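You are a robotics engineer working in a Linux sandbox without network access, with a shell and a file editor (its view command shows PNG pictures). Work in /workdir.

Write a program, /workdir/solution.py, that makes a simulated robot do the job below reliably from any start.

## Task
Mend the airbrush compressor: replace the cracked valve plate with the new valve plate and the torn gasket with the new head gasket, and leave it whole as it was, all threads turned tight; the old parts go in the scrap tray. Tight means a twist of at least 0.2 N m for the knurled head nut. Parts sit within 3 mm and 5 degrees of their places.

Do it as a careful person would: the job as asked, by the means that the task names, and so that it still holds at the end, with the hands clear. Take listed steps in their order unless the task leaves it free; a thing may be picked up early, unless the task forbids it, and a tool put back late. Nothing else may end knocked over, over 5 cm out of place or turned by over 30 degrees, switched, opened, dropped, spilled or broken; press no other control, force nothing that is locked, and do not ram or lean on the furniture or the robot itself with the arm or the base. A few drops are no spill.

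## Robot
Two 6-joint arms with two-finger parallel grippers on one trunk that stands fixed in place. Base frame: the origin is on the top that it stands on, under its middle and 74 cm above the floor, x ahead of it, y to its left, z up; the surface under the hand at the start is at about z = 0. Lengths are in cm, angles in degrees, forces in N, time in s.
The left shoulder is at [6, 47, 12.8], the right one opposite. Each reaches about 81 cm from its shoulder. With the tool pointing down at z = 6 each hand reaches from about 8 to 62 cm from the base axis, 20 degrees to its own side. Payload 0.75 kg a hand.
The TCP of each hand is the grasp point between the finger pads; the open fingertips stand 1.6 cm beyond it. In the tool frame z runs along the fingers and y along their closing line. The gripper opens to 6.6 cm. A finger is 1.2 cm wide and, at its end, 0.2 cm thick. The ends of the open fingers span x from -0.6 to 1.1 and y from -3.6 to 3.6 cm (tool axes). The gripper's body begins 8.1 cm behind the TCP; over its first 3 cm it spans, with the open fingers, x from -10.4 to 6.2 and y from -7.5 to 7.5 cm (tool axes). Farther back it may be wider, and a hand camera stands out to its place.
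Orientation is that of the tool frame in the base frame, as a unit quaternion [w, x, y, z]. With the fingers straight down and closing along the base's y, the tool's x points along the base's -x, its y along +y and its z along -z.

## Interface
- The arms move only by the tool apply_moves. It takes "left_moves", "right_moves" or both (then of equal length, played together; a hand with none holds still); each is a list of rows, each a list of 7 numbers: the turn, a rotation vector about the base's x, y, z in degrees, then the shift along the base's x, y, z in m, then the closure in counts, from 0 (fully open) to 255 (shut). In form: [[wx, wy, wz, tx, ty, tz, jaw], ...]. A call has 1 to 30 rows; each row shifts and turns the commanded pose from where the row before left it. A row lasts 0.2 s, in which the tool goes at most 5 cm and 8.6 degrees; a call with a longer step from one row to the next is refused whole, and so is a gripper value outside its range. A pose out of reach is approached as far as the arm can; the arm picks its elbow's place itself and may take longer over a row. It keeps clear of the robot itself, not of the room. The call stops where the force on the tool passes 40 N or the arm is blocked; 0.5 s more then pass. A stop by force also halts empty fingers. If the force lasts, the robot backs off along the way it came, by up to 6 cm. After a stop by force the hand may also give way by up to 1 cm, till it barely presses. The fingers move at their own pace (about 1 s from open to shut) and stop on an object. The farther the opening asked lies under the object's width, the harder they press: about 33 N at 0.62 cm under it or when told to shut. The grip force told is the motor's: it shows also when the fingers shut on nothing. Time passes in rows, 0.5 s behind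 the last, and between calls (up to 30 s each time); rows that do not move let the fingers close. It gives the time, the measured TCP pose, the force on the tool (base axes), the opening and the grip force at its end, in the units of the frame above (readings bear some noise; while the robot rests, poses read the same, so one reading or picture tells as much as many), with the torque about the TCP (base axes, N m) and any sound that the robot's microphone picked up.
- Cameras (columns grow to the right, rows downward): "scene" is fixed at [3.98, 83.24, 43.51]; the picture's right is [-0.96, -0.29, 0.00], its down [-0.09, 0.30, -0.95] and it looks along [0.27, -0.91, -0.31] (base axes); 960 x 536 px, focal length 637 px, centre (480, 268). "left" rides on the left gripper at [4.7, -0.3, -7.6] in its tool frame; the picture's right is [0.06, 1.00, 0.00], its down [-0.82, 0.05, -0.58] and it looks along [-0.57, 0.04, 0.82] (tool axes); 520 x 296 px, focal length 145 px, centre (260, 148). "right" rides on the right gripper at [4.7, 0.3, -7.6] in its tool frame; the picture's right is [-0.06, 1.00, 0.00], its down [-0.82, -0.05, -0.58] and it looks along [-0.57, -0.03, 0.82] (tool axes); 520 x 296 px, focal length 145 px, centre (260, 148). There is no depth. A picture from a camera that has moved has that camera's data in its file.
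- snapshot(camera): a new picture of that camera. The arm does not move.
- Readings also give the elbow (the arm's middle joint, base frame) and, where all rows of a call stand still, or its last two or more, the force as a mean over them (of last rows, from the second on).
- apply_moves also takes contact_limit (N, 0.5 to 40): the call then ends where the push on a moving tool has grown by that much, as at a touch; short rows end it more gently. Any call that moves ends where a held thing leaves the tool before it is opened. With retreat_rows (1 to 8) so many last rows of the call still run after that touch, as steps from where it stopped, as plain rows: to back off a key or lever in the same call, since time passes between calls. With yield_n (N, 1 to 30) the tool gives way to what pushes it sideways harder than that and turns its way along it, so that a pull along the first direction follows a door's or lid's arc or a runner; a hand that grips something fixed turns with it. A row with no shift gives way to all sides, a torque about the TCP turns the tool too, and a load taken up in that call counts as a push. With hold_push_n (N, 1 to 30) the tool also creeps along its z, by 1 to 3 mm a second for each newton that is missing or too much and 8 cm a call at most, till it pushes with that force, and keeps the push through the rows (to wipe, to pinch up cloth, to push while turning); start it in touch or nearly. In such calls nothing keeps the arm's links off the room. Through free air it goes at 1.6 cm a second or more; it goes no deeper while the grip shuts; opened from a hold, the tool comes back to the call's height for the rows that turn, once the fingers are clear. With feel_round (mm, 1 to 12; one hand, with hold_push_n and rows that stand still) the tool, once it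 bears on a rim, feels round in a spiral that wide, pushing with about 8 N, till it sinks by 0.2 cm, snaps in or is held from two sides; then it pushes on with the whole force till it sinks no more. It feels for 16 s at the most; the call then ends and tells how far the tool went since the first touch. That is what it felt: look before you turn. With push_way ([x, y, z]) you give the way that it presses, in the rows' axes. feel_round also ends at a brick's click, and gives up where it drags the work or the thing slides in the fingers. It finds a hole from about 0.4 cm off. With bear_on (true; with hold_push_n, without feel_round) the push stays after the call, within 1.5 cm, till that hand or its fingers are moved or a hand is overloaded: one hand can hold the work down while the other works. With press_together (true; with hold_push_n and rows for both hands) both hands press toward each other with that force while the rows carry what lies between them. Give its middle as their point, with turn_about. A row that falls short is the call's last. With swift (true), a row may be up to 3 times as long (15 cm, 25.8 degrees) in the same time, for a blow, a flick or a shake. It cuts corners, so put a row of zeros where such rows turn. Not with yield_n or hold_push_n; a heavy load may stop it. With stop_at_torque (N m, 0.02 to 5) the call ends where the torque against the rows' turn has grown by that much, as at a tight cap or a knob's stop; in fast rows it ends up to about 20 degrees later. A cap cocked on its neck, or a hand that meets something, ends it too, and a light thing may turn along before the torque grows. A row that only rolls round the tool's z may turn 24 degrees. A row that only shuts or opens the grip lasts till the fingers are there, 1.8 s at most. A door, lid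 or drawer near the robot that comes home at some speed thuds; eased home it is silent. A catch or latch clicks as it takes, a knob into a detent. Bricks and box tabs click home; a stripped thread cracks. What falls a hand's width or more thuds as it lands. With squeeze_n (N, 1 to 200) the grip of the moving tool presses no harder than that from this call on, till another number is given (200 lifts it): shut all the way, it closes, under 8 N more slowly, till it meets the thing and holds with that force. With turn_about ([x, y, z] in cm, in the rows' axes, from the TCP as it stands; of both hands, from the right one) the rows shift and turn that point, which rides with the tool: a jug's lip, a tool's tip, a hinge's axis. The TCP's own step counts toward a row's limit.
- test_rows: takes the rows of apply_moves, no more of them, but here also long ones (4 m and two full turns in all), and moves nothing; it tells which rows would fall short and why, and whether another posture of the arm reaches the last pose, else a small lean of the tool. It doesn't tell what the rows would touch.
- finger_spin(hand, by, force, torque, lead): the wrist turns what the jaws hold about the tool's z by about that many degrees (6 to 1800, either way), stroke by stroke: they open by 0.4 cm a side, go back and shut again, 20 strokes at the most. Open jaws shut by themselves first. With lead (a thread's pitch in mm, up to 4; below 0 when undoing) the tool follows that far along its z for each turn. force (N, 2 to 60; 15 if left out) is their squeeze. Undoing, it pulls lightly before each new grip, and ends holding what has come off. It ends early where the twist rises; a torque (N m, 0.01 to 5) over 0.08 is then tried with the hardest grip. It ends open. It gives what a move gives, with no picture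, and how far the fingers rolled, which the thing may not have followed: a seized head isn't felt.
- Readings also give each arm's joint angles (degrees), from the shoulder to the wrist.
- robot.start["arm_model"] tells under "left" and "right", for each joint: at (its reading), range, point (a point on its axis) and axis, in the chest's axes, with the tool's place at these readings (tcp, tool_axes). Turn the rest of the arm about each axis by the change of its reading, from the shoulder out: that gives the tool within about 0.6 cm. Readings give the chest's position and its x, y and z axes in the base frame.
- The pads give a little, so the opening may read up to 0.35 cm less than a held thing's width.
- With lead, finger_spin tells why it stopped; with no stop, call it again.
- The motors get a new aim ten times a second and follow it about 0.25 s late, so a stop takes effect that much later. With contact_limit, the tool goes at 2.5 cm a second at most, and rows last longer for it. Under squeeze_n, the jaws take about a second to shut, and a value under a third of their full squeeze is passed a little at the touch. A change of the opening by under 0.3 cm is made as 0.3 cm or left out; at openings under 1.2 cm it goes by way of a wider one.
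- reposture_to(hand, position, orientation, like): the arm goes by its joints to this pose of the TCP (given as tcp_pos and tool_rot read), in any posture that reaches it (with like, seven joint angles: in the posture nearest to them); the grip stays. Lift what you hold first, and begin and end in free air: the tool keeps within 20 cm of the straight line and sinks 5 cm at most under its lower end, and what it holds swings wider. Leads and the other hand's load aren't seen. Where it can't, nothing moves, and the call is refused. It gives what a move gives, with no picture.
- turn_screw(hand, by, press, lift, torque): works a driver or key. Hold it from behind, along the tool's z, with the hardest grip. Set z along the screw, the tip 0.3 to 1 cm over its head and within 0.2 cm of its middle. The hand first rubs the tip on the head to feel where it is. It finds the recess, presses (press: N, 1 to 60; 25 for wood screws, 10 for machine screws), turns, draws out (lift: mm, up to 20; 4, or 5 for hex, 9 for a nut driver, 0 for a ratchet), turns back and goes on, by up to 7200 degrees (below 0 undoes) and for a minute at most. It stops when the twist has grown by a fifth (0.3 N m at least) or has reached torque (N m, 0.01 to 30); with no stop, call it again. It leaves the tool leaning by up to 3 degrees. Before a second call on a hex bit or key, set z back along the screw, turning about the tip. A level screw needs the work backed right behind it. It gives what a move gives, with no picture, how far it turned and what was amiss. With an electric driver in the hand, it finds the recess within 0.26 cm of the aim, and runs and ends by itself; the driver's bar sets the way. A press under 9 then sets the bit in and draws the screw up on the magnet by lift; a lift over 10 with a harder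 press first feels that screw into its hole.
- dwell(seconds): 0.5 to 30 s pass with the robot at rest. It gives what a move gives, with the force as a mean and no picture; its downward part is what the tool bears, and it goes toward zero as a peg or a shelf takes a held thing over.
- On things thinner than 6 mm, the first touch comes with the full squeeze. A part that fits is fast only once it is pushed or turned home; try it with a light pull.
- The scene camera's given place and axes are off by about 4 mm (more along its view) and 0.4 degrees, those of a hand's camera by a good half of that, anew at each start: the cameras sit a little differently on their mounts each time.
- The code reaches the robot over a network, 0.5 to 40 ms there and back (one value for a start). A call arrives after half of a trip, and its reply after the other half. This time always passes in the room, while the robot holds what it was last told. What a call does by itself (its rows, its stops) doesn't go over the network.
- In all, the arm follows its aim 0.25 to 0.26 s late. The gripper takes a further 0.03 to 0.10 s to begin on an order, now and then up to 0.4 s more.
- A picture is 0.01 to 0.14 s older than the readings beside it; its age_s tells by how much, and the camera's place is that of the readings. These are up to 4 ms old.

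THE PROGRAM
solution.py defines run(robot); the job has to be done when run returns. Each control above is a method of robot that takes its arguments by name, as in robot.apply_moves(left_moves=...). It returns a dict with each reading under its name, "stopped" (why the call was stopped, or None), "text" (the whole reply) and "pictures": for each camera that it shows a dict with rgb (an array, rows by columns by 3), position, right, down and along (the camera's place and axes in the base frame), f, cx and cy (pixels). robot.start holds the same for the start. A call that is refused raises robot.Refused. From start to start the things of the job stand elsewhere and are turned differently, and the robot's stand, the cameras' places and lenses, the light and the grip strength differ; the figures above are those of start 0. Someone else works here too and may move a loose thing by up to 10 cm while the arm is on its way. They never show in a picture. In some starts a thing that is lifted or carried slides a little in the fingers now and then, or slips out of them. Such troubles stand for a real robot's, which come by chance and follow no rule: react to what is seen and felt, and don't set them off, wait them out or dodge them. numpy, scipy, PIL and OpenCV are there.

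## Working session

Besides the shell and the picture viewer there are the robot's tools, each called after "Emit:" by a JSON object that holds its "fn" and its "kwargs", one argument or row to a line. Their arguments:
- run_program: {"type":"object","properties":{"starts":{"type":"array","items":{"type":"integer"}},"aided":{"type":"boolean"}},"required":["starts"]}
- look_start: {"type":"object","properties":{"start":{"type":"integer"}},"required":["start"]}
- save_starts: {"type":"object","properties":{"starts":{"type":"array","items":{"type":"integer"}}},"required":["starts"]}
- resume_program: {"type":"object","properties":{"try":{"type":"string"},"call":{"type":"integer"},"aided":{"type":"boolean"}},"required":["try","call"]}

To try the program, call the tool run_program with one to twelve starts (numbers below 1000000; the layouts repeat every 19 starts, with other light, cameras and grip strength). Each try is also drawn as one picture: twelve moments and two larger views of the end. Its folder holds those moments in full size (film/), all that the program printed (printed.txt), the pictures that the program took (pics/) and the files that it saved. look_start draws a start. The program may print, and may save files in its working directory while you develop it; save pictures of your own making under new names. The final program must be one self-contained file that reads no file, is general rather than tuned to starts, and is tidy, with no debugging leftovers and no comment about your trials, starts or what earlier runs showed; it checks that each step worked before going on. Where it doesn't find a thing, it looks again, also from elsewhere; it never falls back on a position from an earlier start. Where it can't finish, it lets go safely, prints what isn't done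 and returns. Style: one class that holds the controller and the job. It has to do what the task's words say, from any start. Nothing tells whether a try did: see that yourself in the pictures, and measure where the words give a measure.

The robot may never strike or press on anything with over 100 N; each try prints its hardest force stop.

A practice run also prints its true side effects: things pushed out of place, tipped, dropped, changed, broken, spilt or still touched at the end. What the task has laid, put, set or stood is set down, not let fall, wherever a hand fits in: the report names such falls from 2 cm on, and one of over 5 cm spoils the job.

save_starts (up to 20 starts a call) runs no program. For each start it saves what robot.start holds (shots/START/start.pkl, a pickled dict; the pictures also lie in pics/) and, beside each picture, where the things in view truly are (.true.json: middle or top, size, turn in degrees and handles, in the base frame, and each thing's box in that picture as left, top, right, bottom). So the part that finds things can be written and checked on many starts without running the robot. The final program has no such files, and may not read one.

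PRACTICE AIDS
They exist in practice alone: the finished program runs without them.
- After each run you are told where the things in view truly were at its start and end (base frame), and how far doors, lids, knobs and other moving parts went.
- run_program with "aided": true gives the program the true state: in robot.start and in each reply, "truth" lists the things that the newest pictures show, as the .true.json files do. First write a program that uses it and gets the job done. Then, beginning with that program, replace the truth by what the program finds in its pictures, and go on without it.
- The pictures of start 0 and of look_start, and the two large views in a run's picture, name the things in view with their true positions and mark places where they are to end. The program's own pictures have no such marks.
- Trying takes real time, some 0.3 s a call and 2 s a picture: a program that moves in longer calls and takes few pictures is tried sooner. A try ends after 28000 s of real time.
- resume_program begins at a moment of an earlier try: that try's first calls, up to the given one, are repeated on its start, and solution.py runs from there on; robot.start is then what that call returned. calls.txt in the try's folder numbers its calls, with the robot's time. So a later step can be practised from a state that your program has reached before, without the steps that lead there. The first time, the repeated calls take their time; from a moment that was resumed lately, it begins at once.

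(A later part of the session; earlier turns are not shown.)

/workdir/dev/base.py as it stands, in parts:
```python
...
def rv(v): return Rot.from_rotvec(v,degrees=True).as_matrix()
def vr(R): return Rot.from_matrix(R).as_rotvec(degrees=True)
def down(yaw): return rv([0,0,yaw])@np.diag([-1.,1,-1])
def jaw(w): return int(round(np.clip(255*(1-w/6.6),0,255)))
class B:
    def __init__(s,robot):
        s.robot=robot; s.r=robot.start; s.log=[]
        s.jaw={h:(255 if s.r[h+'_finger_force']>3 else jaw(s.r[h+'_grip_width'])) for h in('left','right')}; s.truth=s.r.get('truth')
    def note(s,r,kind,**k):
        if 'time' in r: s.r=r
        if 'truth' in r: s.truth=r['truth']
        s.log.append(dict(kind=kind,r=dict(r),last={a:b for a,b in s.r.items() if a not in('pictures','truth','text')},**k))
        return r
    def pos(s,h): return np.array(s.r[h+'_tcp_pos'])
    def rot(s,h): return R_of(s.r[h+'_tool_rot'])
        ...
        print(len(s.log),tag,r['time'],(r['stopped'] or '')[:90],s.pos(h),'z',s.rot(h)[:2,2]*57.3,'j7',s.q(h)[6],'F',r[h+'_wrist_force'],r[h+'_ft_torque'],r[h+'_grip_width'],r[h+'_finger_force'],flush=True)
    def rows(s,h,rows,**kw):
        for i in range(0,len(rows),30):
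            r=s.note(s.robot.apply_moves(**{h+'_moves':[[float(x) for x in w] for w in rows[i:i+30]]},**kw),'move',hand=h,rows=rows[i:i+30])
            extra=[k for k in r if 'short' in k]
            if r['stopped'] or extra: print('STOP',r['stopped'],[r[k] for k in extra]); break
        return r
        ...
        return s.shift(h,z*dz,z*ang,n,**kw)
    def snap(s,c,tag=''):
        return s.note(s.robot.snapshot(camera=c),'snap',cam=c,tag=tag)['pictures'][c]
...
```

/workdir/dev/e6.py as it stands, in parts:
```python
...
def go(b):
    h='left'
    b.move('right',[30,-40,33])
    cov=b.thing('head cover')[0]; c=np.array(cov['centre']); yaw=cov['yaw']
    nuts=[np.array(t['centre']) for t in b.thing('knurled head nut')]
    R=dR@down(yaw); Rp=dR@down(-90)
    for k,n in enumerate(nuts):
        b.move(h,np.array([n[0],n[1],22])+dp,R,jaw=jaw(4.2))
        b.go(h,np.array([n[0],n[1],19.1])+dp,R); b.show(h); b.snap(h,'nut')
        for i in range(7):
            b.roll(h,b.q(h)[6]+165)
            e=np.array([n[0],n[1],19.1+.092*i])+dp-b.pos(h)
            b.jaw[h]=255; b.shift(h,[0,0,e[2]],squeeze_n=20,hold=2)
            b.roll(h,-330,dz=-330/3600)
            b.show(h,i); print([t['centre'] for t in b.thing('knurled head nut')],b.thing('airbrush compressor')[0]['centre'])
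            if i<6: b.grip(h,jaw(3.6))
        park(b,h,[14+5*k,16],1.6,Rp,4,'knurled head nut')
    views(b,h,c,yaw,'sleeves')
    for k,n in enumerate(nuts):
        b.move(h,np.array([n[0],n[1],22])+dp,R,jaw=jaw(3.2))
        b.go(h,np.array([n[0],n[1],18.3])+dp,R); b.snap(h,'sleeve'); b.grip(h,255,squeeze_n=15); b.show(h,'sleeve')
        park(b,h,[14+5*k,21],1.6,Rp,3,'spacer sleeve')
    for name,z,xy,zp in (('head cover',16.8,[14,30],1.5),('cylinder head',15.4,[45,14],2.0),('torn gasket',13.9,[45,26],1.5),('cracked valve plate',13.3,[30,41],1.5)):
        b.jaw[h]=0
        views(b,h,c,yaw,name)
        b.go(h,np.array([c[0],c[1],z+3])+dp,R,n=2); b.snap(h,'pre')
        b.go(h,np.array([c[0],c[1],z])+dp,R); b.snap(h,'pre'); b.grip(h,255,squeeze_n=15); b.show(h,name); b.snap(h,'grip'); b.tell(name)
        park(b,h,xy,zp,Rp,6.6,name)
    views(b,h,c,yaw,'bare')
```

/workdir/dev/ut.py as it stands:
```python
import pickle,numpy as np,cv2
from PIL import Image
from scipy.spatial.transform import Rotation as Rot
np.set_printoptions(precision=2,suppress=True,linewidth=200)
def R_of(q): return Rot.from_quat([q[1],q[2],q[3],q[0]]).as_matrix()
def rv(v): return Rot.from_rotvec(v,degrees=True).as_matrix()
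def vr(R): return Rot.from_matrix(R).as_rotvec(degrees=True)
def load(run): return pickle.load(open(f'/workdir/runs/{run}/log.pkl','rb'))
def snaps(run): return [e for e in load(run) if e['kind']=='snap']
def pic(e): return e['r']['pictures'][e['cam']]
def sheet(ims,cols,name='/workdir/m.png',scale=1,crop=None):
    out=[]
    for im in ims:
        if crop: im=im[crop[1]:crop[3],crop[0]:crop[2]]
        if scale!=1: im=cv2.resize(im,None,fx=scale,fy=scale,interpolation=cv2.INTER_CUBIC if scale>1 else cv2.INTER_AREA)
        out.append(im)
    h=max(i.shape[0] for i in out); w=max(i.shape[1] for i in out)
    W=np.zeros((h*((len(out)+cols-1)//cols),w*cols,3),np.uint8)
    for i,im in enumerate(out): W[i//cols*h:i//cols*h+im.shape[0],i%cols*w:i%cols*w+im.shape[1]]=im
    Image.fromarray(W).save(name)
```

```bash
cd /workdir; python3 - <<'E'
s=open('dev/base.py').read()
a=s.index('    def rows(s'); b=s.index('    def snap(s')
s=s[:a]+'''    def sync(s,h): s.cmd[h]=[s.pos(h),s.rot(h)]
    def known(s,h,p=None,R=None):
        p=s.pos(h) if p is None else np.array(p,float); R=s.rot(h) if R is None else R
        q=Rot.from_matrix(R).as_quat()
        s.note(s.robot.reposture_to(hand=h,position=list(map(float,p)),orientation=[float(q[3]),*map(float,q[:3])],like=list(map(float,s.q(h)))),'re'); s.cmd[h]=[p,R]
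    def path(s,h,poses,**kw):
        for i in range(0,len(poses),30):
            rows=[]; p,R=s.cmd[h]
            for p1,R1 in poses[i:i+30]:
                w=np.round(vr(R1@R.T),2); d=np.round((p1-p)/100,4); p=p+d*100; R=rv(w)@R
                rows.append([*map(float,w),*map(float,d),s.jaw[h]])
            s.cmd[h]=[p,R]
            r=s.note(s.robot.apply_moves(**{h+'_moves':rows},**kw),'move',hand=h,cmd=[p,R])
            extra=[k for k in r if 'short' in k]
            if r['stopped'] or extra: print('STOP',r['stopped'],[r[k] for k in extra]); s.sync(h); break
        return r
    def grip(s,h,j,n=1,**kw):
        s.jaw[h]=j; return s.path(h,[s.cmd[h]]*n,**kw)
    def shift(s,h,d,n=1,hold=0,**kw):
        p,R=s.cmd[h]; d=np.array(d,float)
        return s.path(h,[(p+d*min(1,(k+1)/n),R) for k in range(n+hold)],**kw)
    def move(s,h,p=None,R=None,jaw=None,step=3.5,hold=0,**kw):
        p0,R0=s.cmd[h]; p=p0 if p is None else np.array(p,float); R=R0 if R is None else R
        if jaw is not None: s.jaw[h]=jaw
        a=np.cross(R0[:,2],R[:,2]); sw=a/max(np.linalg.norm(a),1e-9)*np.degrees(np.arctan2(np.linalg.norm(a),R0[:,2]@R[:,2]))
        roll=vr((rv(sw)@R0).T@R)[2]
        sh=np.array([6,47 if h=='left' else -47]); az=lambda x:np.degrees(np.arctan2(x[1]-sh[1],x[0]-sh[0]))
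        sg=-1 if h=='left' else 1
        j=s.q(h)[6]+sg*(roll+az(p)-az(p0))
        if abs(j)>180: roll-=sg*360*np.sign(j)
        n=int(max(1,np.ceil(np.linalg.norm(p-p0)/step),np.ceil(np.hypot(np.linalg.norm(sw),roll)/8.2)))
        return s.path(h,[(p0+(p-p0)*k/n,rv(sw*k/n)@R0@rv([0,0,roll*k/n])) for k in list(range(1,n+1))+[n]*hold],**kw)
    def go(s,h,p,R,tol=.12,n=5,**kw):
        p=np.array(p,float); s.move(h,p,R,**kw)
        for i in range(n):
            e=p-s.pos(h)
            if np.linalg.norm(s.cmd[h][0]+e-p)>2.5: raise RuntimeError('not there')
            if np.linalg.norm(e)<tol and np.linalg.norm(vr(R@s.rot(h).T))<.6: break
            s.move(h,s.cmd[h][0]+e,R@s.rot(h).T@s.cmd[h][1])
    def roll(s,h,ang,dz=0,**kw):
        n=int(np.ceil(abs(ang)/23)); p,R=s.cmd[h]
        return s.path(h,[(p+R[:,2]*dz*k/n,R@rv([0,0,ang*k/n])) for k in range(1,n+1)],**kw)
'''+s[b:]
s=s.replace("s.truth=s.r.get('truth')","s.truth=s.r.get('truth'); s.cmd={}; s.sync('left'); s.sync('right')")
open('dev/base.py','w').write(s)
s=open('dev/e6.py').read()
s=s.replace("    b.move('right',[30,-40,33])","    b.move('right',[30,-40,33]); b.known(h,[28,12,30],down(0))")
s=s.replace("b.shift(h,[0,0,e[2]],squeeze_n=20,hold=2)","b.grip(h,255,squeeze_n=20)")
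open('dev/e6.py','w').write(s)
E
cat dev/base.py dev/e6.py > solution.py
```

```text
(no output)
```

Emit:
{"fn": "run_program", "kwargs": {
  "starts": [0],
  "aided": true
}}

```text
start 0: the program ran to its end; ended at 351 s after 307 calls; force stops 2, the hardest at 50 N; side effects: none; picture: runs/010_start0/film.png
truly, at the start (base frame, cm): airbrush compressor middle [27.9, 3.1, 9.5], turned -106.0 degrees; valve plate middle [28.7, 27.9, 2.0], turned -94.0 degrees; head gasket middle [38.3, 27.3, 1.9], turned -94.0 degrees; cylinder head middle [29.3, 2.7, 14.2], turned -106.0 degrees; head cover middle [29.3, 2.7, 15.9], turned -106.0 degrees; spacer sleeve middle [30.2, 5.6, 16.9], turned -106.0 degrees; spacer sleeve middle [28.5, -0.3, 16.9], turned -106.0 degrees; knurled head nut middle [30.2, 5.6, 18.1], turned -106.0 degrees; knurled head nut middle [28.5, -0.3, 18.1], turned -106.0 degrees; cracked valve plate middle [29.3, 2.7, 12.2], turned -106.0 degrees; torn gasket middle [29.3, 2.7, 12.8], turned -106.0 degrees; scrap tray inside top [35.2, -29.5, 0.4], turned -111.0 degrees; spares board middle [33.5, 27.6, 0.8], turned -94.0 degrees; scrap tray middle [35.2, -29.5, 1.3], turned -111.0 degrees; compressor leaflet middle [62.6, 0.0, 13.3], turned -90.0 degrees
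truly, at the end (base frame, cm): airbrush compressor middle [27.9, 3.1, 9.5], turned -106.0 degrees; valve plate middle [28.6, 27.7, 2.0], turned -94.0 degrees; head gasket middle [38.1, 27.1, 1.9], turned -94.0 degrees; cylinder head middle [45.0, 13.7, 1.1], turned -90.0 degrees; head cover middle [13.2, 29.7, 0.6], turned -90.0 degrees; spacer sleeve middle [18.6, 20.6, 0.6], turned -87.0 degrees; knurled head nut middle [13.4, 15.1, 0.7], turned 114.0 degrees; knurled head nut middle [18.5, 15.1, 0.7], turned 111.0 degrees; cracked valve plate middle [30.1, 41.0, 0.4], turned -90.0 degrees; torn gasket middle [45.1, 25.7, 0.7], turned -91.0 degrees; scrap tray inside top [35.2, -29.5, 0.4], turned -111.0 degrees; spares board middle [33.4, 27.4, 0.8], turned -94.0 degrees; polishing cloth middle [33.8, -52.4, 1.7], its own corners [[34.6, -53.3, 0.1], [39.1, -43.9, 0.1], [36.4, -45.2, 3.4], [26.4, -65.6, 0.1]], 26% lying open; scrap tray middle [35.2, -29.5, 1.3], turned -111.0 degrees; compressor leaflet middle [62.6, 0.0, 13.3], turned -90.0 degrees
46.5 F [3.2, -6.1, -0.3] [0.07, 0.08, -0.1] 5.54 12.7
   T [('head c', [29.4, 2.6, 15.9], -106.0, 0)]
176 lifted 244.0  [29.61  3.03 21.52] z [-1.16  1.  ] j7 -46.2 F [-6.1, 11.0, -5.7] [-0.13, 0.03, -0.03] 5.54 12.4
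   T [('head c', [29.3, 2.7, 21.0], -106.0, 1)]
182 park 250.9  [14.   30.09  1.61] z [-1.75  2.13] j7 -28.2 F [-5.6, 11.2, 35.9] [0.39, -0.94, 0.61] 5.5 15.9
   T [('head c', [13.5, 29.6, 0.9], -90.0, 1)]
STOP stopped in row 1 (left hand): the force on the tool passed its limit at 50 N (the readings are from after the stop); the commanded pose is now the measured one []
   T [('head c', [13.2, 29.7, 0.6], -90.0, 0)]
210 cylinder head 271.9  [29.58  3.01 15.18] z [-1.51  1.88] j7 -46.5 F [-0.3, -0.4, -0.3] [-0.01, 0.0, 0.09] 5.17 12.7
   T [('cylind', [29.3, 2.7, 14.2], -106.0, 0)]
212 lifted 273.7  [29.68  2.84 21.53] z [-1.1   1.33] j7 -46.7 F [-7.2, 12.1, -7.8] [-0.04, -0.03, 0.1] 5.17 12.6
   T [('cylind', [29.4, 2.5, 20.6], -107.0, 1)]
219 park 280.3  [45.17 14.01  2.19] z [-1.76  1.81] j7 -51.4 F [-3.8, 2.5, 11.8] [-0.01, 0.12, 0.27] 5.17 12.4
   T [('cylind', [45.0, 13.7, 1.1], -90.0, 0)]
   T [('cylind', [45.0, 13.7, 1.1], -90.0, 0)]
246 torn gasket 299.8  [29.63  2.93 13.67] z [-1.56  1.56] j7 -46.5 F [4.7, -8.8, 0.6] [0.03, 0.06, 0.0] 5.71 16.1
   T [('torn g', [29.3, 2.6, 12.9], -106.0, 0)]
248 lifted 302.0  [29.73  2.78 21.78] z [-1.11  0.75] j7 -46.6 F [-6.0, 11.3, -5.6] [-0.07, 0.02, 0.03] 5.71 15.9
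   T [('torn g', [29.5, 2.5, 21.0], -107.0, 1)]
STOP stopped in row 1 (left hand): the force on the tool passed its limit at 43 N (the readings are from after the stop); the commanded pose is now the measured one []
255 park 309.2 stopped in row 1 (left hand): the force on the tool passed its limit at 43 N (the readings [45.33 25.76  2.39] z [-0.87  1.23] j7 -63.0 F [2.3, -0.5, 3.8] [0.04, 0.13, 0.0] 5.71 16.3
   T [('torn g', [45.2, 25.6, 1.4], -91.0, 2)]
   T [('torn g', [45.1, 25.7, 0.7], -91.0, 8)]
282 cracked valve plate 329.2  [29.57  2.97 12.59] z [-1.8   2.09] j7 -46.6 F [4.7, -8.3, 0.2] [0.04, 0.04, 0.01] 4.96 12.8
   T [('cracke', [29.3, 2.6, 12.2], -106.0, 0)]
284 lifted 331.6  [29.74  2.76 22.31] z [-1.32  1.45] j7 -46.8 F [-6.8, 11.7, -6.0] [-0.02, -0.07, 0.07] 4.96 12.3
   T [('cracke', [29.5, 2.5, 21.9], -107.0, 1)]
291 park 339.2  [30.01 40.91  1.66] z [-1.75  1.81] j7 -75.3 F [-2.0, -0.1, 15.7] [-0.01, 0.56, -0.03] 4.96 12.3
   T [('cracke', [30.0, 41.0, 1.0], -90.0, 2)]
   T [('cracke', [30.1, 41.0, 0.4], -90.0, 0)]
```

```bash
cd /workdir; cat runs/010_start0/printed.txt | cut -c1-150 | head -64 | grep -v '^\[\[' 
```

```text
9  11.5  [30.48  5.62 19.1 ] z [-1.26  1.35] j7 -48.9 F [3.2, -5.6, 2.0] [0.05, 0.03, -0.1] 4.2 0.0
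13 0 18.1  [30.61  5.87 19.07] z [-1.34  1.45] j7 164.6 F [-0.3, 0.0, 0.8] [0.09, -0.11, -0.11] 2.34 18.5
17 1 27.2  [30.61  5.89 19.29] z [-1.25  1.38] j7 164.7 F [-3.8, 6.2, -1.5] [-0.03, -0.07, -0.1] 2.34 18.6
21 2 37.4  [30.62  5.83 19.45] z [-1.16  1.31] j7 164.6 F [-3.4, 6.2, -5.1] [-0.02, -0.23, -0.08] 2.34 17.3
25 3 47.4  [30.61  5.9  19.59] z [-1.26  1.38] j7 164.7 F [-2.2, 5.9, 0.3] [0.02, -0.16, -0.08] 2.34 18.9
29 4 57.5  [30.63  5.85 19.71] z [-1.07  1.24] j7 164.9 F [1.2, 0.9, -0.4] [-0.04, -0.13, -0.14] 2.34 19.3
33 5 66.6  [30.64  5.86 19.74] z [-1.07  1.24] j7 164.3 F [-2.0, 5.7, -0.1] [0.05, -0.15, -0.11] 2.34 18.9
37 6 77.0  [30.58  5.96 19.87] z [-1.35  1.45] j7 164.9 F [-1.6, 3.7, 0.5] [0.06, -0.02, -0.09] 2.34 18.9
38 lifted 77.9  [30.5   6.06 21.42] z [-1.35  1.44] j7 165.3 F [-5.3, 8.4, -4.3] [-0.03, -0.09, -0.07] 2.34 19.3
   T [('knurle', [30.1, 5.8, 20.4], -48.0, 1), ('knurle', [28.5, -0.3, 18.1], -106.0, 0)]
45 park 88.3  [13.99 16.04  1.69] z [-1.83  2.22] j7 -18.1 F [0.0, 4.2, 16.8] [0.19, -0.09, -0.05] 2.35 19.0
   T [('knurle', [13.4, 15.1, 0.7], 114.0, 0), ('knurle', [28.5, -0.3, 18.1], -106.0, 0)]
   T [('knurle', [13.4, 15.1, 0.7], 114.0, 0), ('knurle', [28.5, -0.3, 18.1], -106.0, 0)]
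57  98.8  [28.97 -0.08 18.94] z [-1.52  1.3 ] j7 -43.8 F [6.6, -12.0, 5.5] [0.1, -0.01, -0.1] 4.05 0.0
61 0 105.6  [28.89 -0.03 18.73] z [-1.54  1.73] j7 164.4 F [-2.3, 6.1, -11.5] [-0.02, -0.05, -0.12] 2.34 19.1
65 1 115.2  [28.92 -0.01 19.23] z [-1.27  1.34] j7 165.0 F [2.5, -0.9, -0.3] [-0.07, -0.13, -0.11] 2.34 18.8
69 2 124.6  [28.89 -0.05 19.42] z [-1.27  1.35] j7 164.7 F [-4.9, 12.3, -3.6] [-0.05, -0.28, -0.07] 2.34 19.0
73 3 134.4  [28.92 -0.1  19.51] z [-1.18  1.27] j7 165.1 F [-3.6, 8.7, -3.0] [-0.14, -0.18, -0.16] 2.34 17.9
77 4 144.6  [28.9  -0.05 19.51] z [-1.27  1.35] j7 164.6 F [-0.6, 4.4, 0.3] [0.11, -0.25, -0.1] 2.34 19.7
81 5 154.6  [28.87  0.01 19.69] z [-1.27  1.35] j7 164.6 F [5.7, -8.1, 5.5] [0.09, -0.16, -0.13] 2.34 18.5
85 6 164.6  [28.86 -0.06 20.  ] z [-1.24  1.02] j7 164.9 F [1.4, -1.5, 1.1] [0.09, -0.03, -0.06] 2.34 19.4
86 lifted 165.5  [28.83 -0.07 21.5 ] z [-1.4  1. ] j7 165.3 F [-6.2, 11.4, -5.9] [-0.06, -0.07, 0.0] 2.34 19.0
   T [('knurle', [13.4, 15.1, 0.7], 114.0, 0), ('knurle', [28.4, -0.3, 20.3], -57.0, 1)]
92 park 174.8  [19.02 16.    1.66] z [-1.75  1.81] j7 -26.1 F [-1.9, 2.7, 17.1] [0.14, -0.01, 0.01] 2.35 20.2
   T [('knurle', [13.4, 15.1, 0.7], 114.0, 0), ('knurle', [18.5, 15.1, 0.7], 111.0, 0)]
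   T [('knurle', [13.4, 15.1, 0.7], 114.0, 0), ('knurle', [18.5, 15.1, 0.7], 111.0, 0)]
117 sleeve 194.0  [30.57  5.84 17.81] z [-1.9   2.02] j7 -48.7 F [-4.6, 3.8, 0.5] [-0.01, -0.01, 0.08] 1.53 12.3
118 lifted 195.4  [30.49  5.89 21.49] z [-1.67  1.9 ] j7 -48.8 F [-5.0, 10.2, -5.0] [-0.08, 0.01, -0.03] 1.51 13.1
   T [('spacer', [30.3, 5.7, 20.6], -104.0, 1), ('spacer', [28.5, -0.3, 16.9], -106.0, 0)]
125 park 202.0  [14.02 21.11  1.56] z [-1.83  2.22] j7 -20.9 F [1.0, 2.7, 7.9] [0.14, 0.02, 0.04] 1.53 12.5
   T [('spacer', [13.4, 20.7, 0.6], -88.0, 1), ('spacer', [28.5, -0.3, 16.9], -106.0, 0)]
   T [('spacer', [13.4, 20.7, 0.6], -88.0, 0), ('spacer', [28.5, -0.3, 16.9], -106.0, 0)]
139 sleeve 214.7  [28.88  0.04 17.78] z [-2.03  2.2 ] j7 -43.9 F [3.7, -5.9, 4.1] [0.07, 0.11, -0.1] 1.53 12.7
140 lifted 216.0  [28.91  0.03 21.56] z [-1.63  1.65] j7 -43.7 F [-5.2, 10.8, -4.6] [-0.09, -0.01, -0.11] 1.53 13.0
   T [('spacer', [13.4, 20.7, 0.6], -88.0, 0), ('spacer', [28.6, -0.3, 20.7], -105.0, 1)]
146 park 222.0  [19.08 21.04  1.53] z [-1.75  2.14] j7 -29.4 F [0.8, -1.7, 7.7] [0.13, 0.0, -0.07] 1.53 12.8
   T [('spacer', [13.4, 20.7, 0.6], -88.0, 0), ('spacer', [18.6, 20.6, 0.6], -87.0, 0)]
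   T [('spacer', [13.4, 20.7, 0.6], -88.0, 0), ('spacer', [18.6, 20.6, 0.6], -87.0, 0)]
174 head cover 242.4  [29.67  2.98 16.39] z [-1.6   1.81] j7 -46.5 F [3.2, -6.1, -0.3] [0.07, 0.08, -0.1] 5.54 12.7
   T [('head c', [29.4, 2.6, 15.9], -106.0, 0)]
176 lifted 244.0  [29.61  3.03 21.52] z [-1.16  1.  ] j7 -46.2 F [-6.1, 11.0, -5.7] [-0.13, 0.03, -0.03] 5.54 12.4
   T [('head c', [29.3, 2.7, 21.0], -106.0, 1)]
182 park 250.9  [14.   30.09  1.61] z [-1.75  2.13] j7 -28.2 F [-5.6, 11.2, 35.9] [0.39, -0.94, 0.61] 5.5 15.9
   T [('head c', [13.5, 29.6, 0.9], -90.0, 1)]
STOP stopped in row 1 (left hand): the force on the tool passed its limit at 50 N (the readings are from after the stop); the commanded pose is now th
   T [('head c', [13.2, 29.7, 0.6], -90.0, 0)]
210 cylinder head 271.9  [29.58  3.01 15.18] z [-1.51  1.88] j7 -46.5 F [-0.3, -0.4, -0.3] [-0.01, 0.0, 0.09] 5.17 12.7
   T [('cylind', [29.3, 2.7, 14.2], -106.0, 0)]
212 lifted 273.7  [29.68  2.84 21.53] z [-1.1   1.33] j7 -46.7 F [-7.2, 12.1, -7.8] [-0.04, -0.03, 0.1] 5.17 12.6
   T [('cylind', [29.4, 2.5, 20.6], -107.0, 1)]
```

```bash
cd /workdir/dev; python3 -c "
from ut import *
S=snaps('010_start0')
g=lambda t,c='left':[pic(e)['rgb'] for e in S if e['tag']==t and e['cam']==c]
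ims=[]
for t in ('sleeves','cylinder head','torn gasket','cracked valve plate','bare'): ims+=[g(t)[i] for i in (0,3,4)]
sheet(ims,3,scale=2,crop=(100,0,420,170))
sheet([g(t,'scene')[0] for t in ('sleeves','cylinder head','cracked valve plate','bare')],4,name='../m2.png',scale=4,crop=(420,225,530,335))
"
```

```text
(no output)
```

View /workdir/m.png

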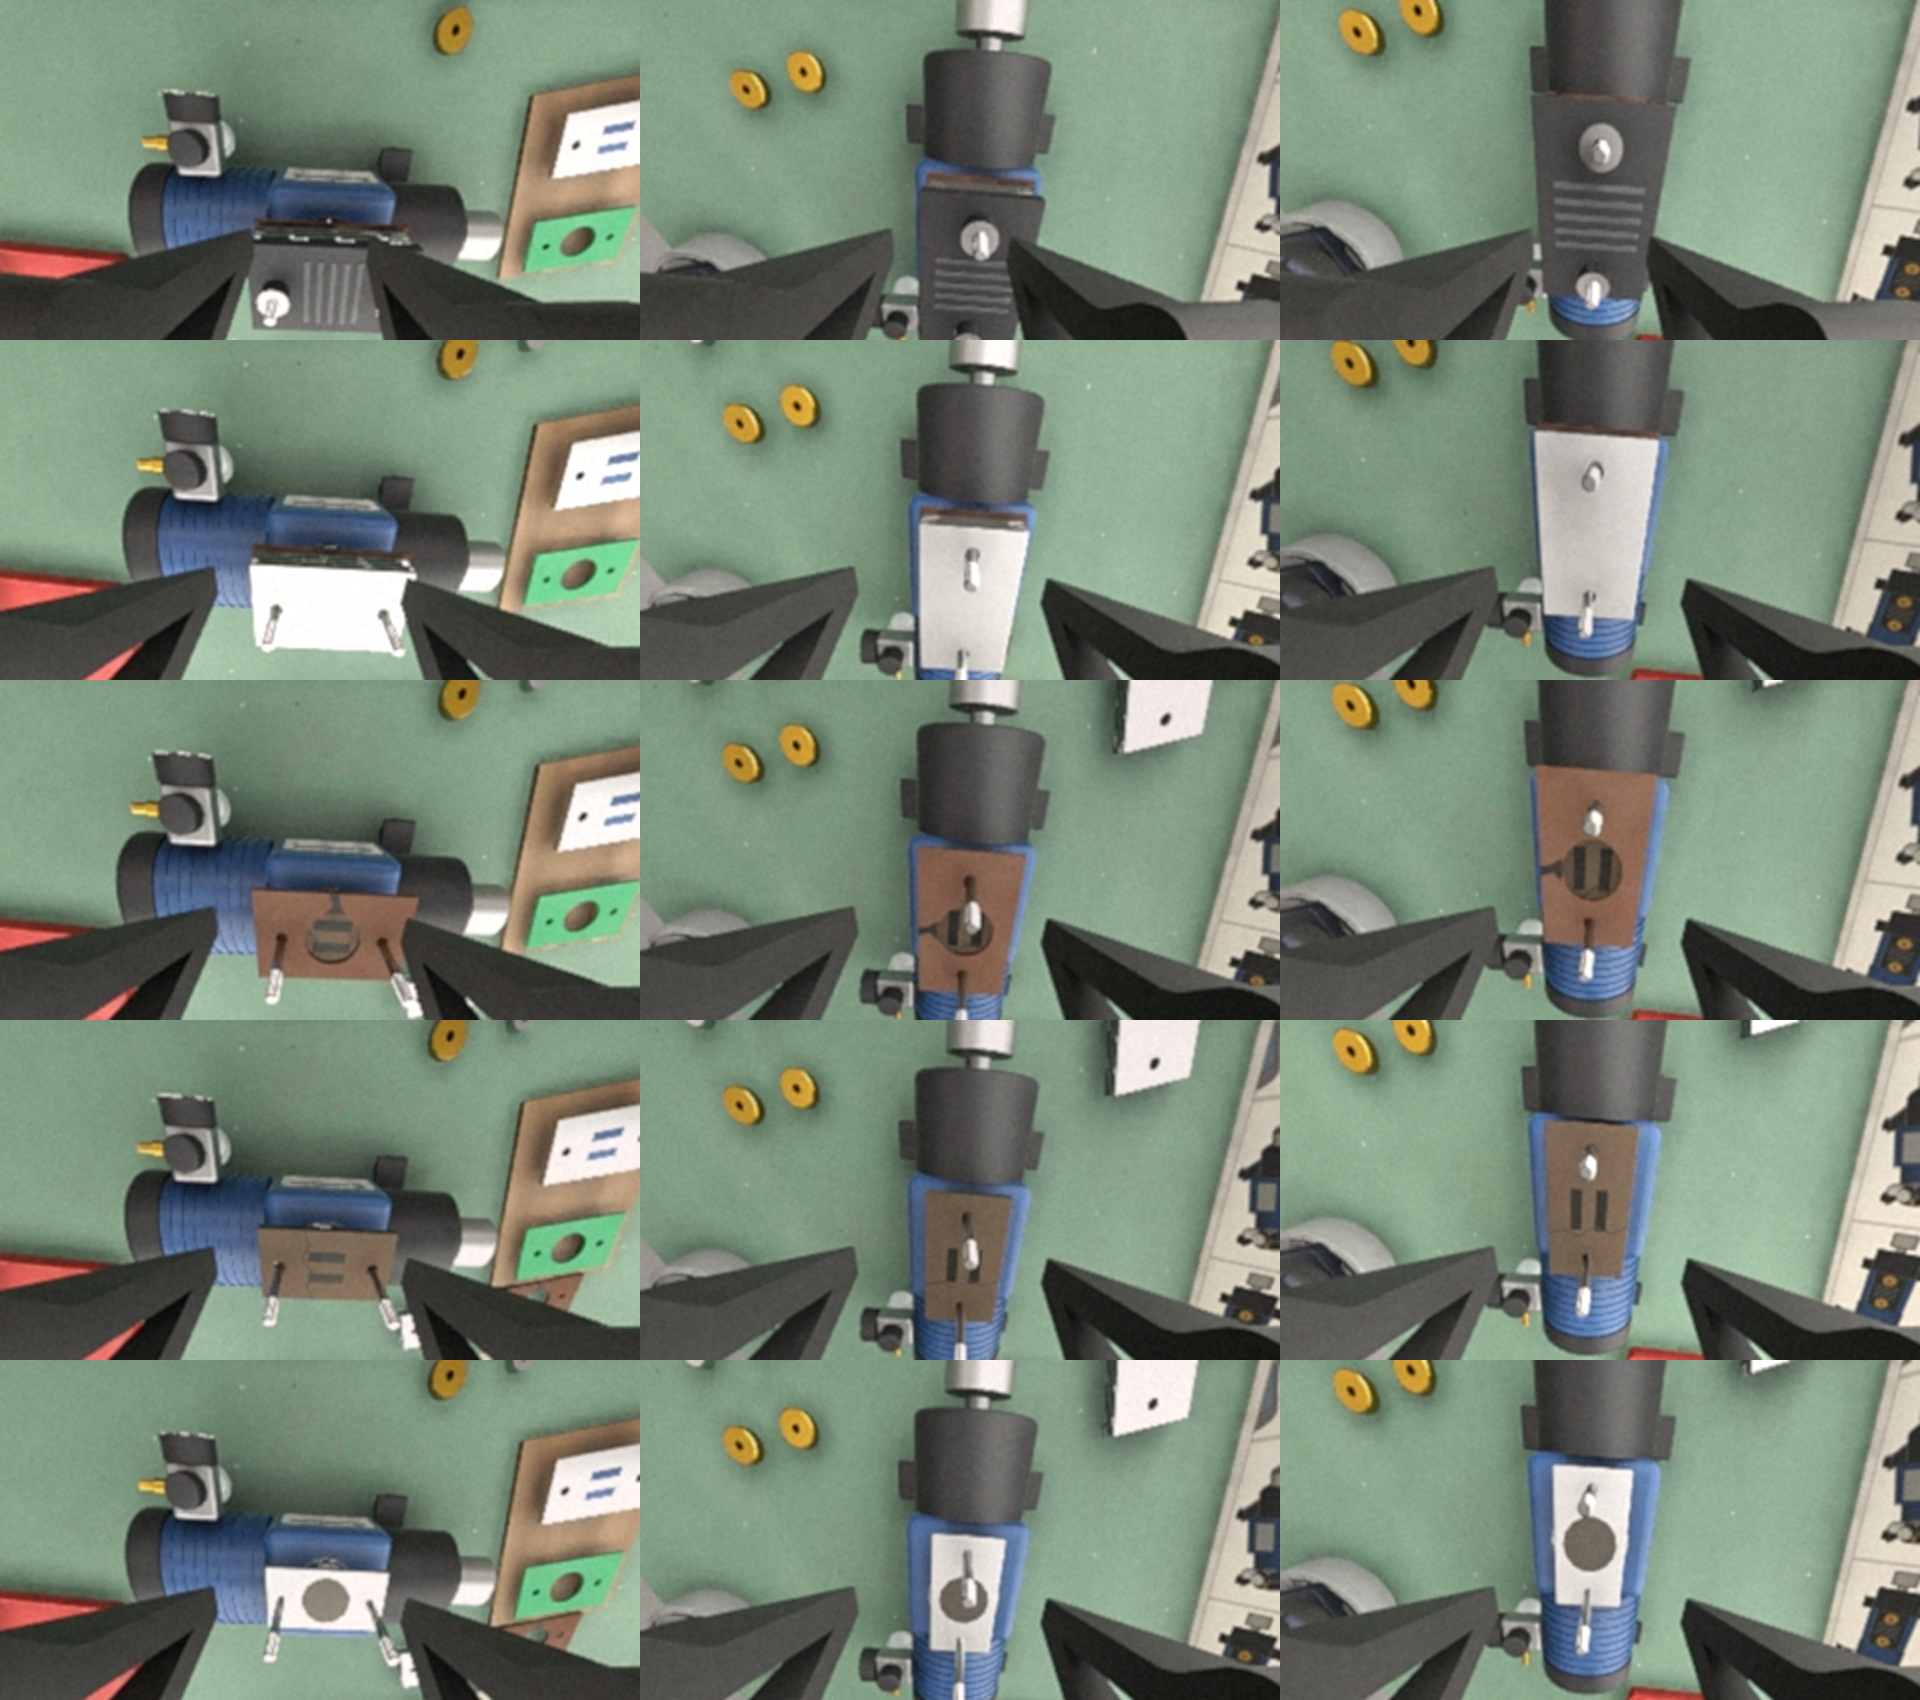

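View /workdir/m2.png

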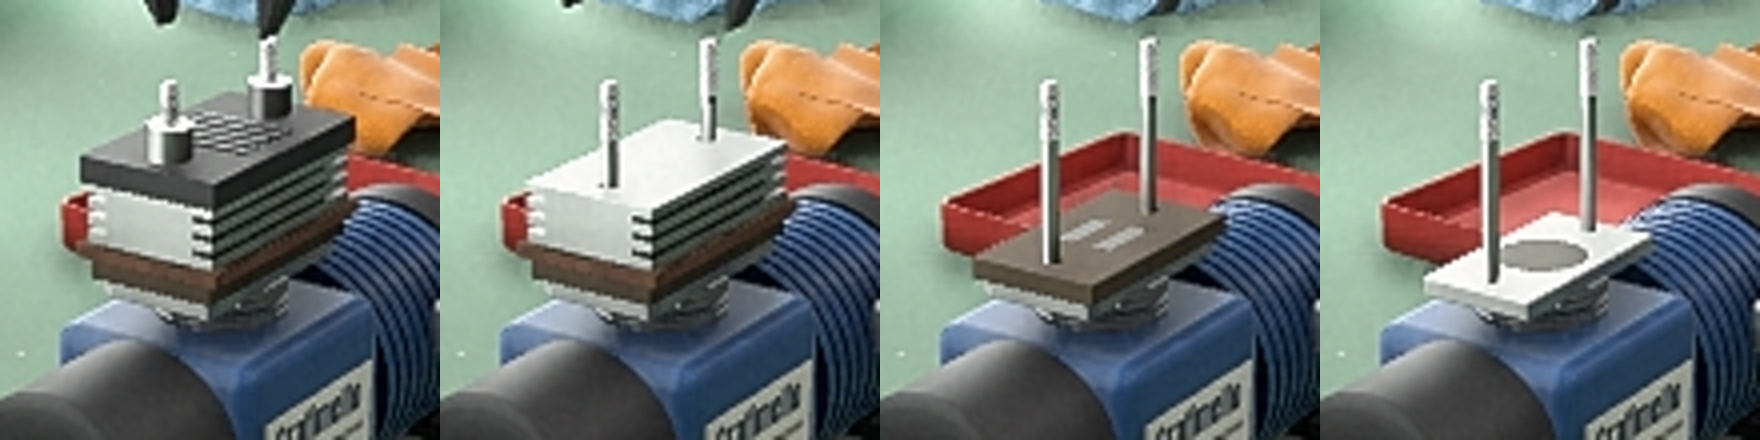

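```bash
cd /workdir; ls; ls dev runs; cat dev/base.py; cat dev/e6.py
```

```text
dev
lay.py
m.png
m1.png
m2.png
m3.png
pics
runs
shots
solution.py
start0
dev:
a1.py
a2.py
base.py
e2.py
e3.py
e4.py
e5.py
e6.py
e7.py
kin.py
trk.py
trk_in.py
ut.py

runs:
002_start0
003_start0
004_start0
005_start0
006_start0
007_start0
008_start0
009_start1
009_start2
009_start3
009_start5
010_start0
import numpy as np, pickle, time, os, cv2
from scipy.spatial.transform import Rotation as Rot
np.set_printoptions(precision=2,suppress=True,linewidth=200)
def R_of(q): return Rot.from_quat([q[1],q[2],q[3],q[0]]).as_matrix()
def rv(v): return Rot.from_rotvec(v,degrees=True).as_matrix()
def vr(R): return Rot.from_matrix(R).as_rotvec(degrees=True)
def down(yaw): return rv([0,0,yaw])@np.diag([-1.,1,-1])
def jaw(w): return int(round(np.clip(255*(1-w/6.6),0,255)))
class B:
    def __init__(s,robot):
        s.robot=robot; s.r=robot.start; s.log=[]
        s.jaw={h:(255 if s.r[h+'_finger_force']>3 else jaw(s.r[h+'_grip_width'])) for h in('left','right')}; s.truth=s.r.get('truth'); s.cmd={}; s.sync('left'); s.sync('right')
    def note(s,r,kind,**k):
        if 'time' in r: s.r=r
        if 'truth' in r: s.truth=r['truth']
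        s.log.append(dict(kind=kind,r=dict(r),last={a:b for a,b in s.r.items() if a not in('pictures','truth','text')},**k))
        return r
    def pos(s,h): return np.array(s.r[h+'_tcp_pos'])
    def rot(s,h): return R_of(s.r[h+'_tool_rot'])
    def q(s,h): return np.array(s.r[h+'_joint angles'])
    def show(s,h,tag=''):
        r=s.r
        print(len(s.log),tag,r['time'],(r['stopped'] or '')[:90],s.pos(h),'z',s.rot(h)[:2,2]*57.3,'j7',s.q(h)[6],'F',r[h+'_wrist_force'],r[h+'_ft_torque'],r[h+'_grip_width'],r[h+'_finger_force'],flush=True)
    def sync(s,h): s.cmd[h]=[s.pos(h),s.rot(h)]
    def known(s,h,p=None,R=None):
        p=s.pos(h) if p is None else np.array(p,float); R=s.rot(h) if R is None else R
        q=Rot.from_matrix(R).as_quat()
        s.note(s.robot.reposture_to(hand=h,position=list(map(float,p)),orientation=[float(q[3]),*map(float,q[:3])],like=list(map(float,s.q(h)))),'re'); s.cmd[h]=[p,R]
    def path(s,h,poses,**kw):
        for i in range(0,len(poses),30):
            rows=[]; p,R=s.cmd[h]
            for p1,R1 in poses[i:i+30]:
                w=np.round(vr(R1@R.T),2); d=np.round((p1-p)/100,4); p=p+d*100; R=rv(w)@R
                rows.append([*map(float,w),*map(float,d),s.jaw[h]])
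            s.cmd[h]=[p,R]
            r=s.note(s.robot.apply_moves(**{h+'_moves':rows},**kw),'move',hand=h,cmd=[p,R])
            extra=[k for k in r if 'short' in k]
            if r['stopped'] or extra: print('STOP',r['stopped'],[r[k] for k in extra]); s.sync(h); break
        return r
    def grip(s,h,j,n=1,**kw):
        s.jaw[h]=j; return s.path(h,[s.cmd[h]]*n,**kw)
    def shift(s,h,d,n=1,hold=0,**kw):
        p,R=s.cmd[h]; d=np.array(d,float)
        return s.path(h,[(p+d*min(1,(k+1)/n),R) for k in range(n+hold)],**kw)
    def move(s,h,p=None,R=None,jaw=None,step=3.5,hold=0,**kw):
        p0,R0=s.cmd[h]; p=p0 if p is None else np.array(p,float); R=R0 if R is None else R
        if jaw is not None: s.jaw[h]=jaw
        a=np.cross(R0[:,2],R[:,2]); sw=a/max(np.linalg.norm(a),1e-9)*np.degrees(np.arctan2(np.linalg.norm(a),R0[:,2]@R[:,2]))
        roll=vr((rv(sw)@R0).T@R)[2]
        sh=np.array([6,47 if h=='left' else -47]); az=lambda x:np.degrees(np.arctan2(x[1]-sh[1],x[0]-sh[0]))
        sg=-1 if h=='left' else 1
        j=s.q(h)[6]+sg*(roll+az(p)-az(p0))
        if abs(j)>180: roll-=sg*360*np.sign(j)
        n=int(max(1,np.ceil(np.linalg.norm(p-p0)/step),np.ceil(np.hypot(np.linalg.norm(sw),roll)/8.2)))
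        return s.path(h,[(p0+(p-p0)*k/n,rv(sw*k/n)@R0@rv([0,0,roll*k/n])) for k in list(range(1,n+1))+[n]*hold],**kw)
    def go(s,h,p,R,tol=.12,n=5,**kw):
        p=np.array(p,float); s.move(h,p,R,**kw)
        for i in range(n):
            e=p-s.pos(h)
            if np.linalg.norm(s.cmd[h][0]+e-p)>2.5: raise RuntimeError('not there')
            if np.linalg.norm(e)<tol and np.linalg.norm(vr(R@s.rot(h).T))<.6: break
            s.move(h,s.cmd[h][0]+e,R@s.rot(h).T@s.cmd[h][1])
    def roll(s,h,ang,dz=0,**kw):
        n=int(np.ceil(abs(ang)/23)); p,R=s.cmd[h]
        return s.path(h,[(p+R[:,2]*dz*k/n,R@rv([0,0,ang*k/n])) for k in range(1,n+1)],**kw)
    def snap(s,c,tag=''):
        return s.note(s.robot.snapshot(camera=c),'snap',cam=c,tag=tag)['pictures'][c]
    def thing(s,name): return [t for t in s.truth if t['name']==name]
    def tell(s,*names): print('   T',[(t['name'][:6],t['centre'],t['yaw'],t['tilt']) for t in s.truth if t['name'] in names])
    def save(s): pickle.dump(s.log,open('log.pkl','wb'))
def run(robot):
    b=B(robot)
    try: go(b)
    finally: b.save()
dp=np.array([.3,.3,-.4]); dR=rv([2,1.8,-2])
def views(b,h,c,yaw,tag):
    for dy,off in ((90,[-4,0,0]),(90,[0,0,0]),(45,[-2,1,0]),(0,[0,4,0]),(0,[0,0,0])):
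        b.move(h,np.array([c[0],c[1],23])+dp+off,dR@down(yaw+dy))
        b.snap(h,tag)
    b.snap('scene',tag)
def park(b,h,xy,z,R,w,name):
    b.move(h,[*b.pos(h)[:2],22.5],step=1); b.show(h,'lifted'); b.snap(h,'held'); b.tell(name); b.move(h,[*xy,23],R); b.go(h,[*xy,z+2],R,n=1); b.go(h,np.array([*xy,z]),R,n=2); b.show(h,'park'); b.snap(h,'down'); b.tell(name); b.grip(h,jaw(w)); b.move(h,[*xy,z+4]);b.snap(h,'parked'); b.tell(name); b.move(h,[*xy,23.5])
def go(b):
    h='left'
    b.move('right',[30,-40,33]); b.known(h,[28,12,30],down(0))
    cov=b.thing('head cover')[0]; c=np.array(cov['centre']); yaw=cov['yaw']
    nuts=[np.array(t['centre']) for t in b.thing('knurled head nut')]
    R=dR@down(yaw); Rp=dR@down(-90)
    for k,n in enumerate(nuts):
        b.move(h,np.array([n[0],n[1],22])+dp,R,jaw=jaw(4.2))
        b.go(h,np.array([n[0],n[1],19.1])+dp,R); b.show(h); b.snap(h,'nut')
        for i in range(7):
            b.roll(h,b.q(h)[6]+165)
            e=np.array([n[0],n[1],19.1+.092*i])+dp-b.pos(h)
            b.jaw[h]=255; b.grip(h,255,squeeze_n=20)
            b.roll(h,-330,dz=-330/3600)
            b.show(h,i); print([t['centre'] for t in b.thing('knurled head nut')],b.thing('airbrush compressor')[0]['centre'])
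            if i<6: b.grip(h,jaw(3.6))
        park(b,h,[14+5*k,16],1.6,Rp,4,'knurled head nut')
    views(b,h,c,yaw,'sleeves')
    for k,n in enumerate(nuts):
        b.move(h,np.array([n[0],n[1],22])+dp,R,jaw=jaw(3.2))
        b.go(h,np.array([n[0],n[1],18.3])+dp,R); b.snap(h,'sleeve'); b.grip(h,255,squeeze_n=15); b.show(h,'sleeve')
        park(b,h,[14+5*k,21],1.6,Rp,3,'spacer sleeve')
    for name,z,xy,zp in (('head cover',16.8,[14,30],1.5),('cylinder head',15.4,[45,14],2.0),('torn gasket',13.9,[45,26],1.5),('cracked valve plate',13.3,[30,41],1.5)):
        b.jaw[h]=0
        views(b,h,c,yaw,name)
        b.go(h,np.array([c[0],c[1],z+3])+dp,R,n=2); b.snap(h,'pre')
        b.go(h,np.array([c[0],c[1],z])+dp,R); b.snap(h,'pre'); b.grip(h,255,squeeze_n=15); b.show(h,name); b.snap(h,'grip'); b.tell(name)
        park(b,h,xy,zp,Rp,6.6,name)
    views(b,h,c,yaw,'bare')
```

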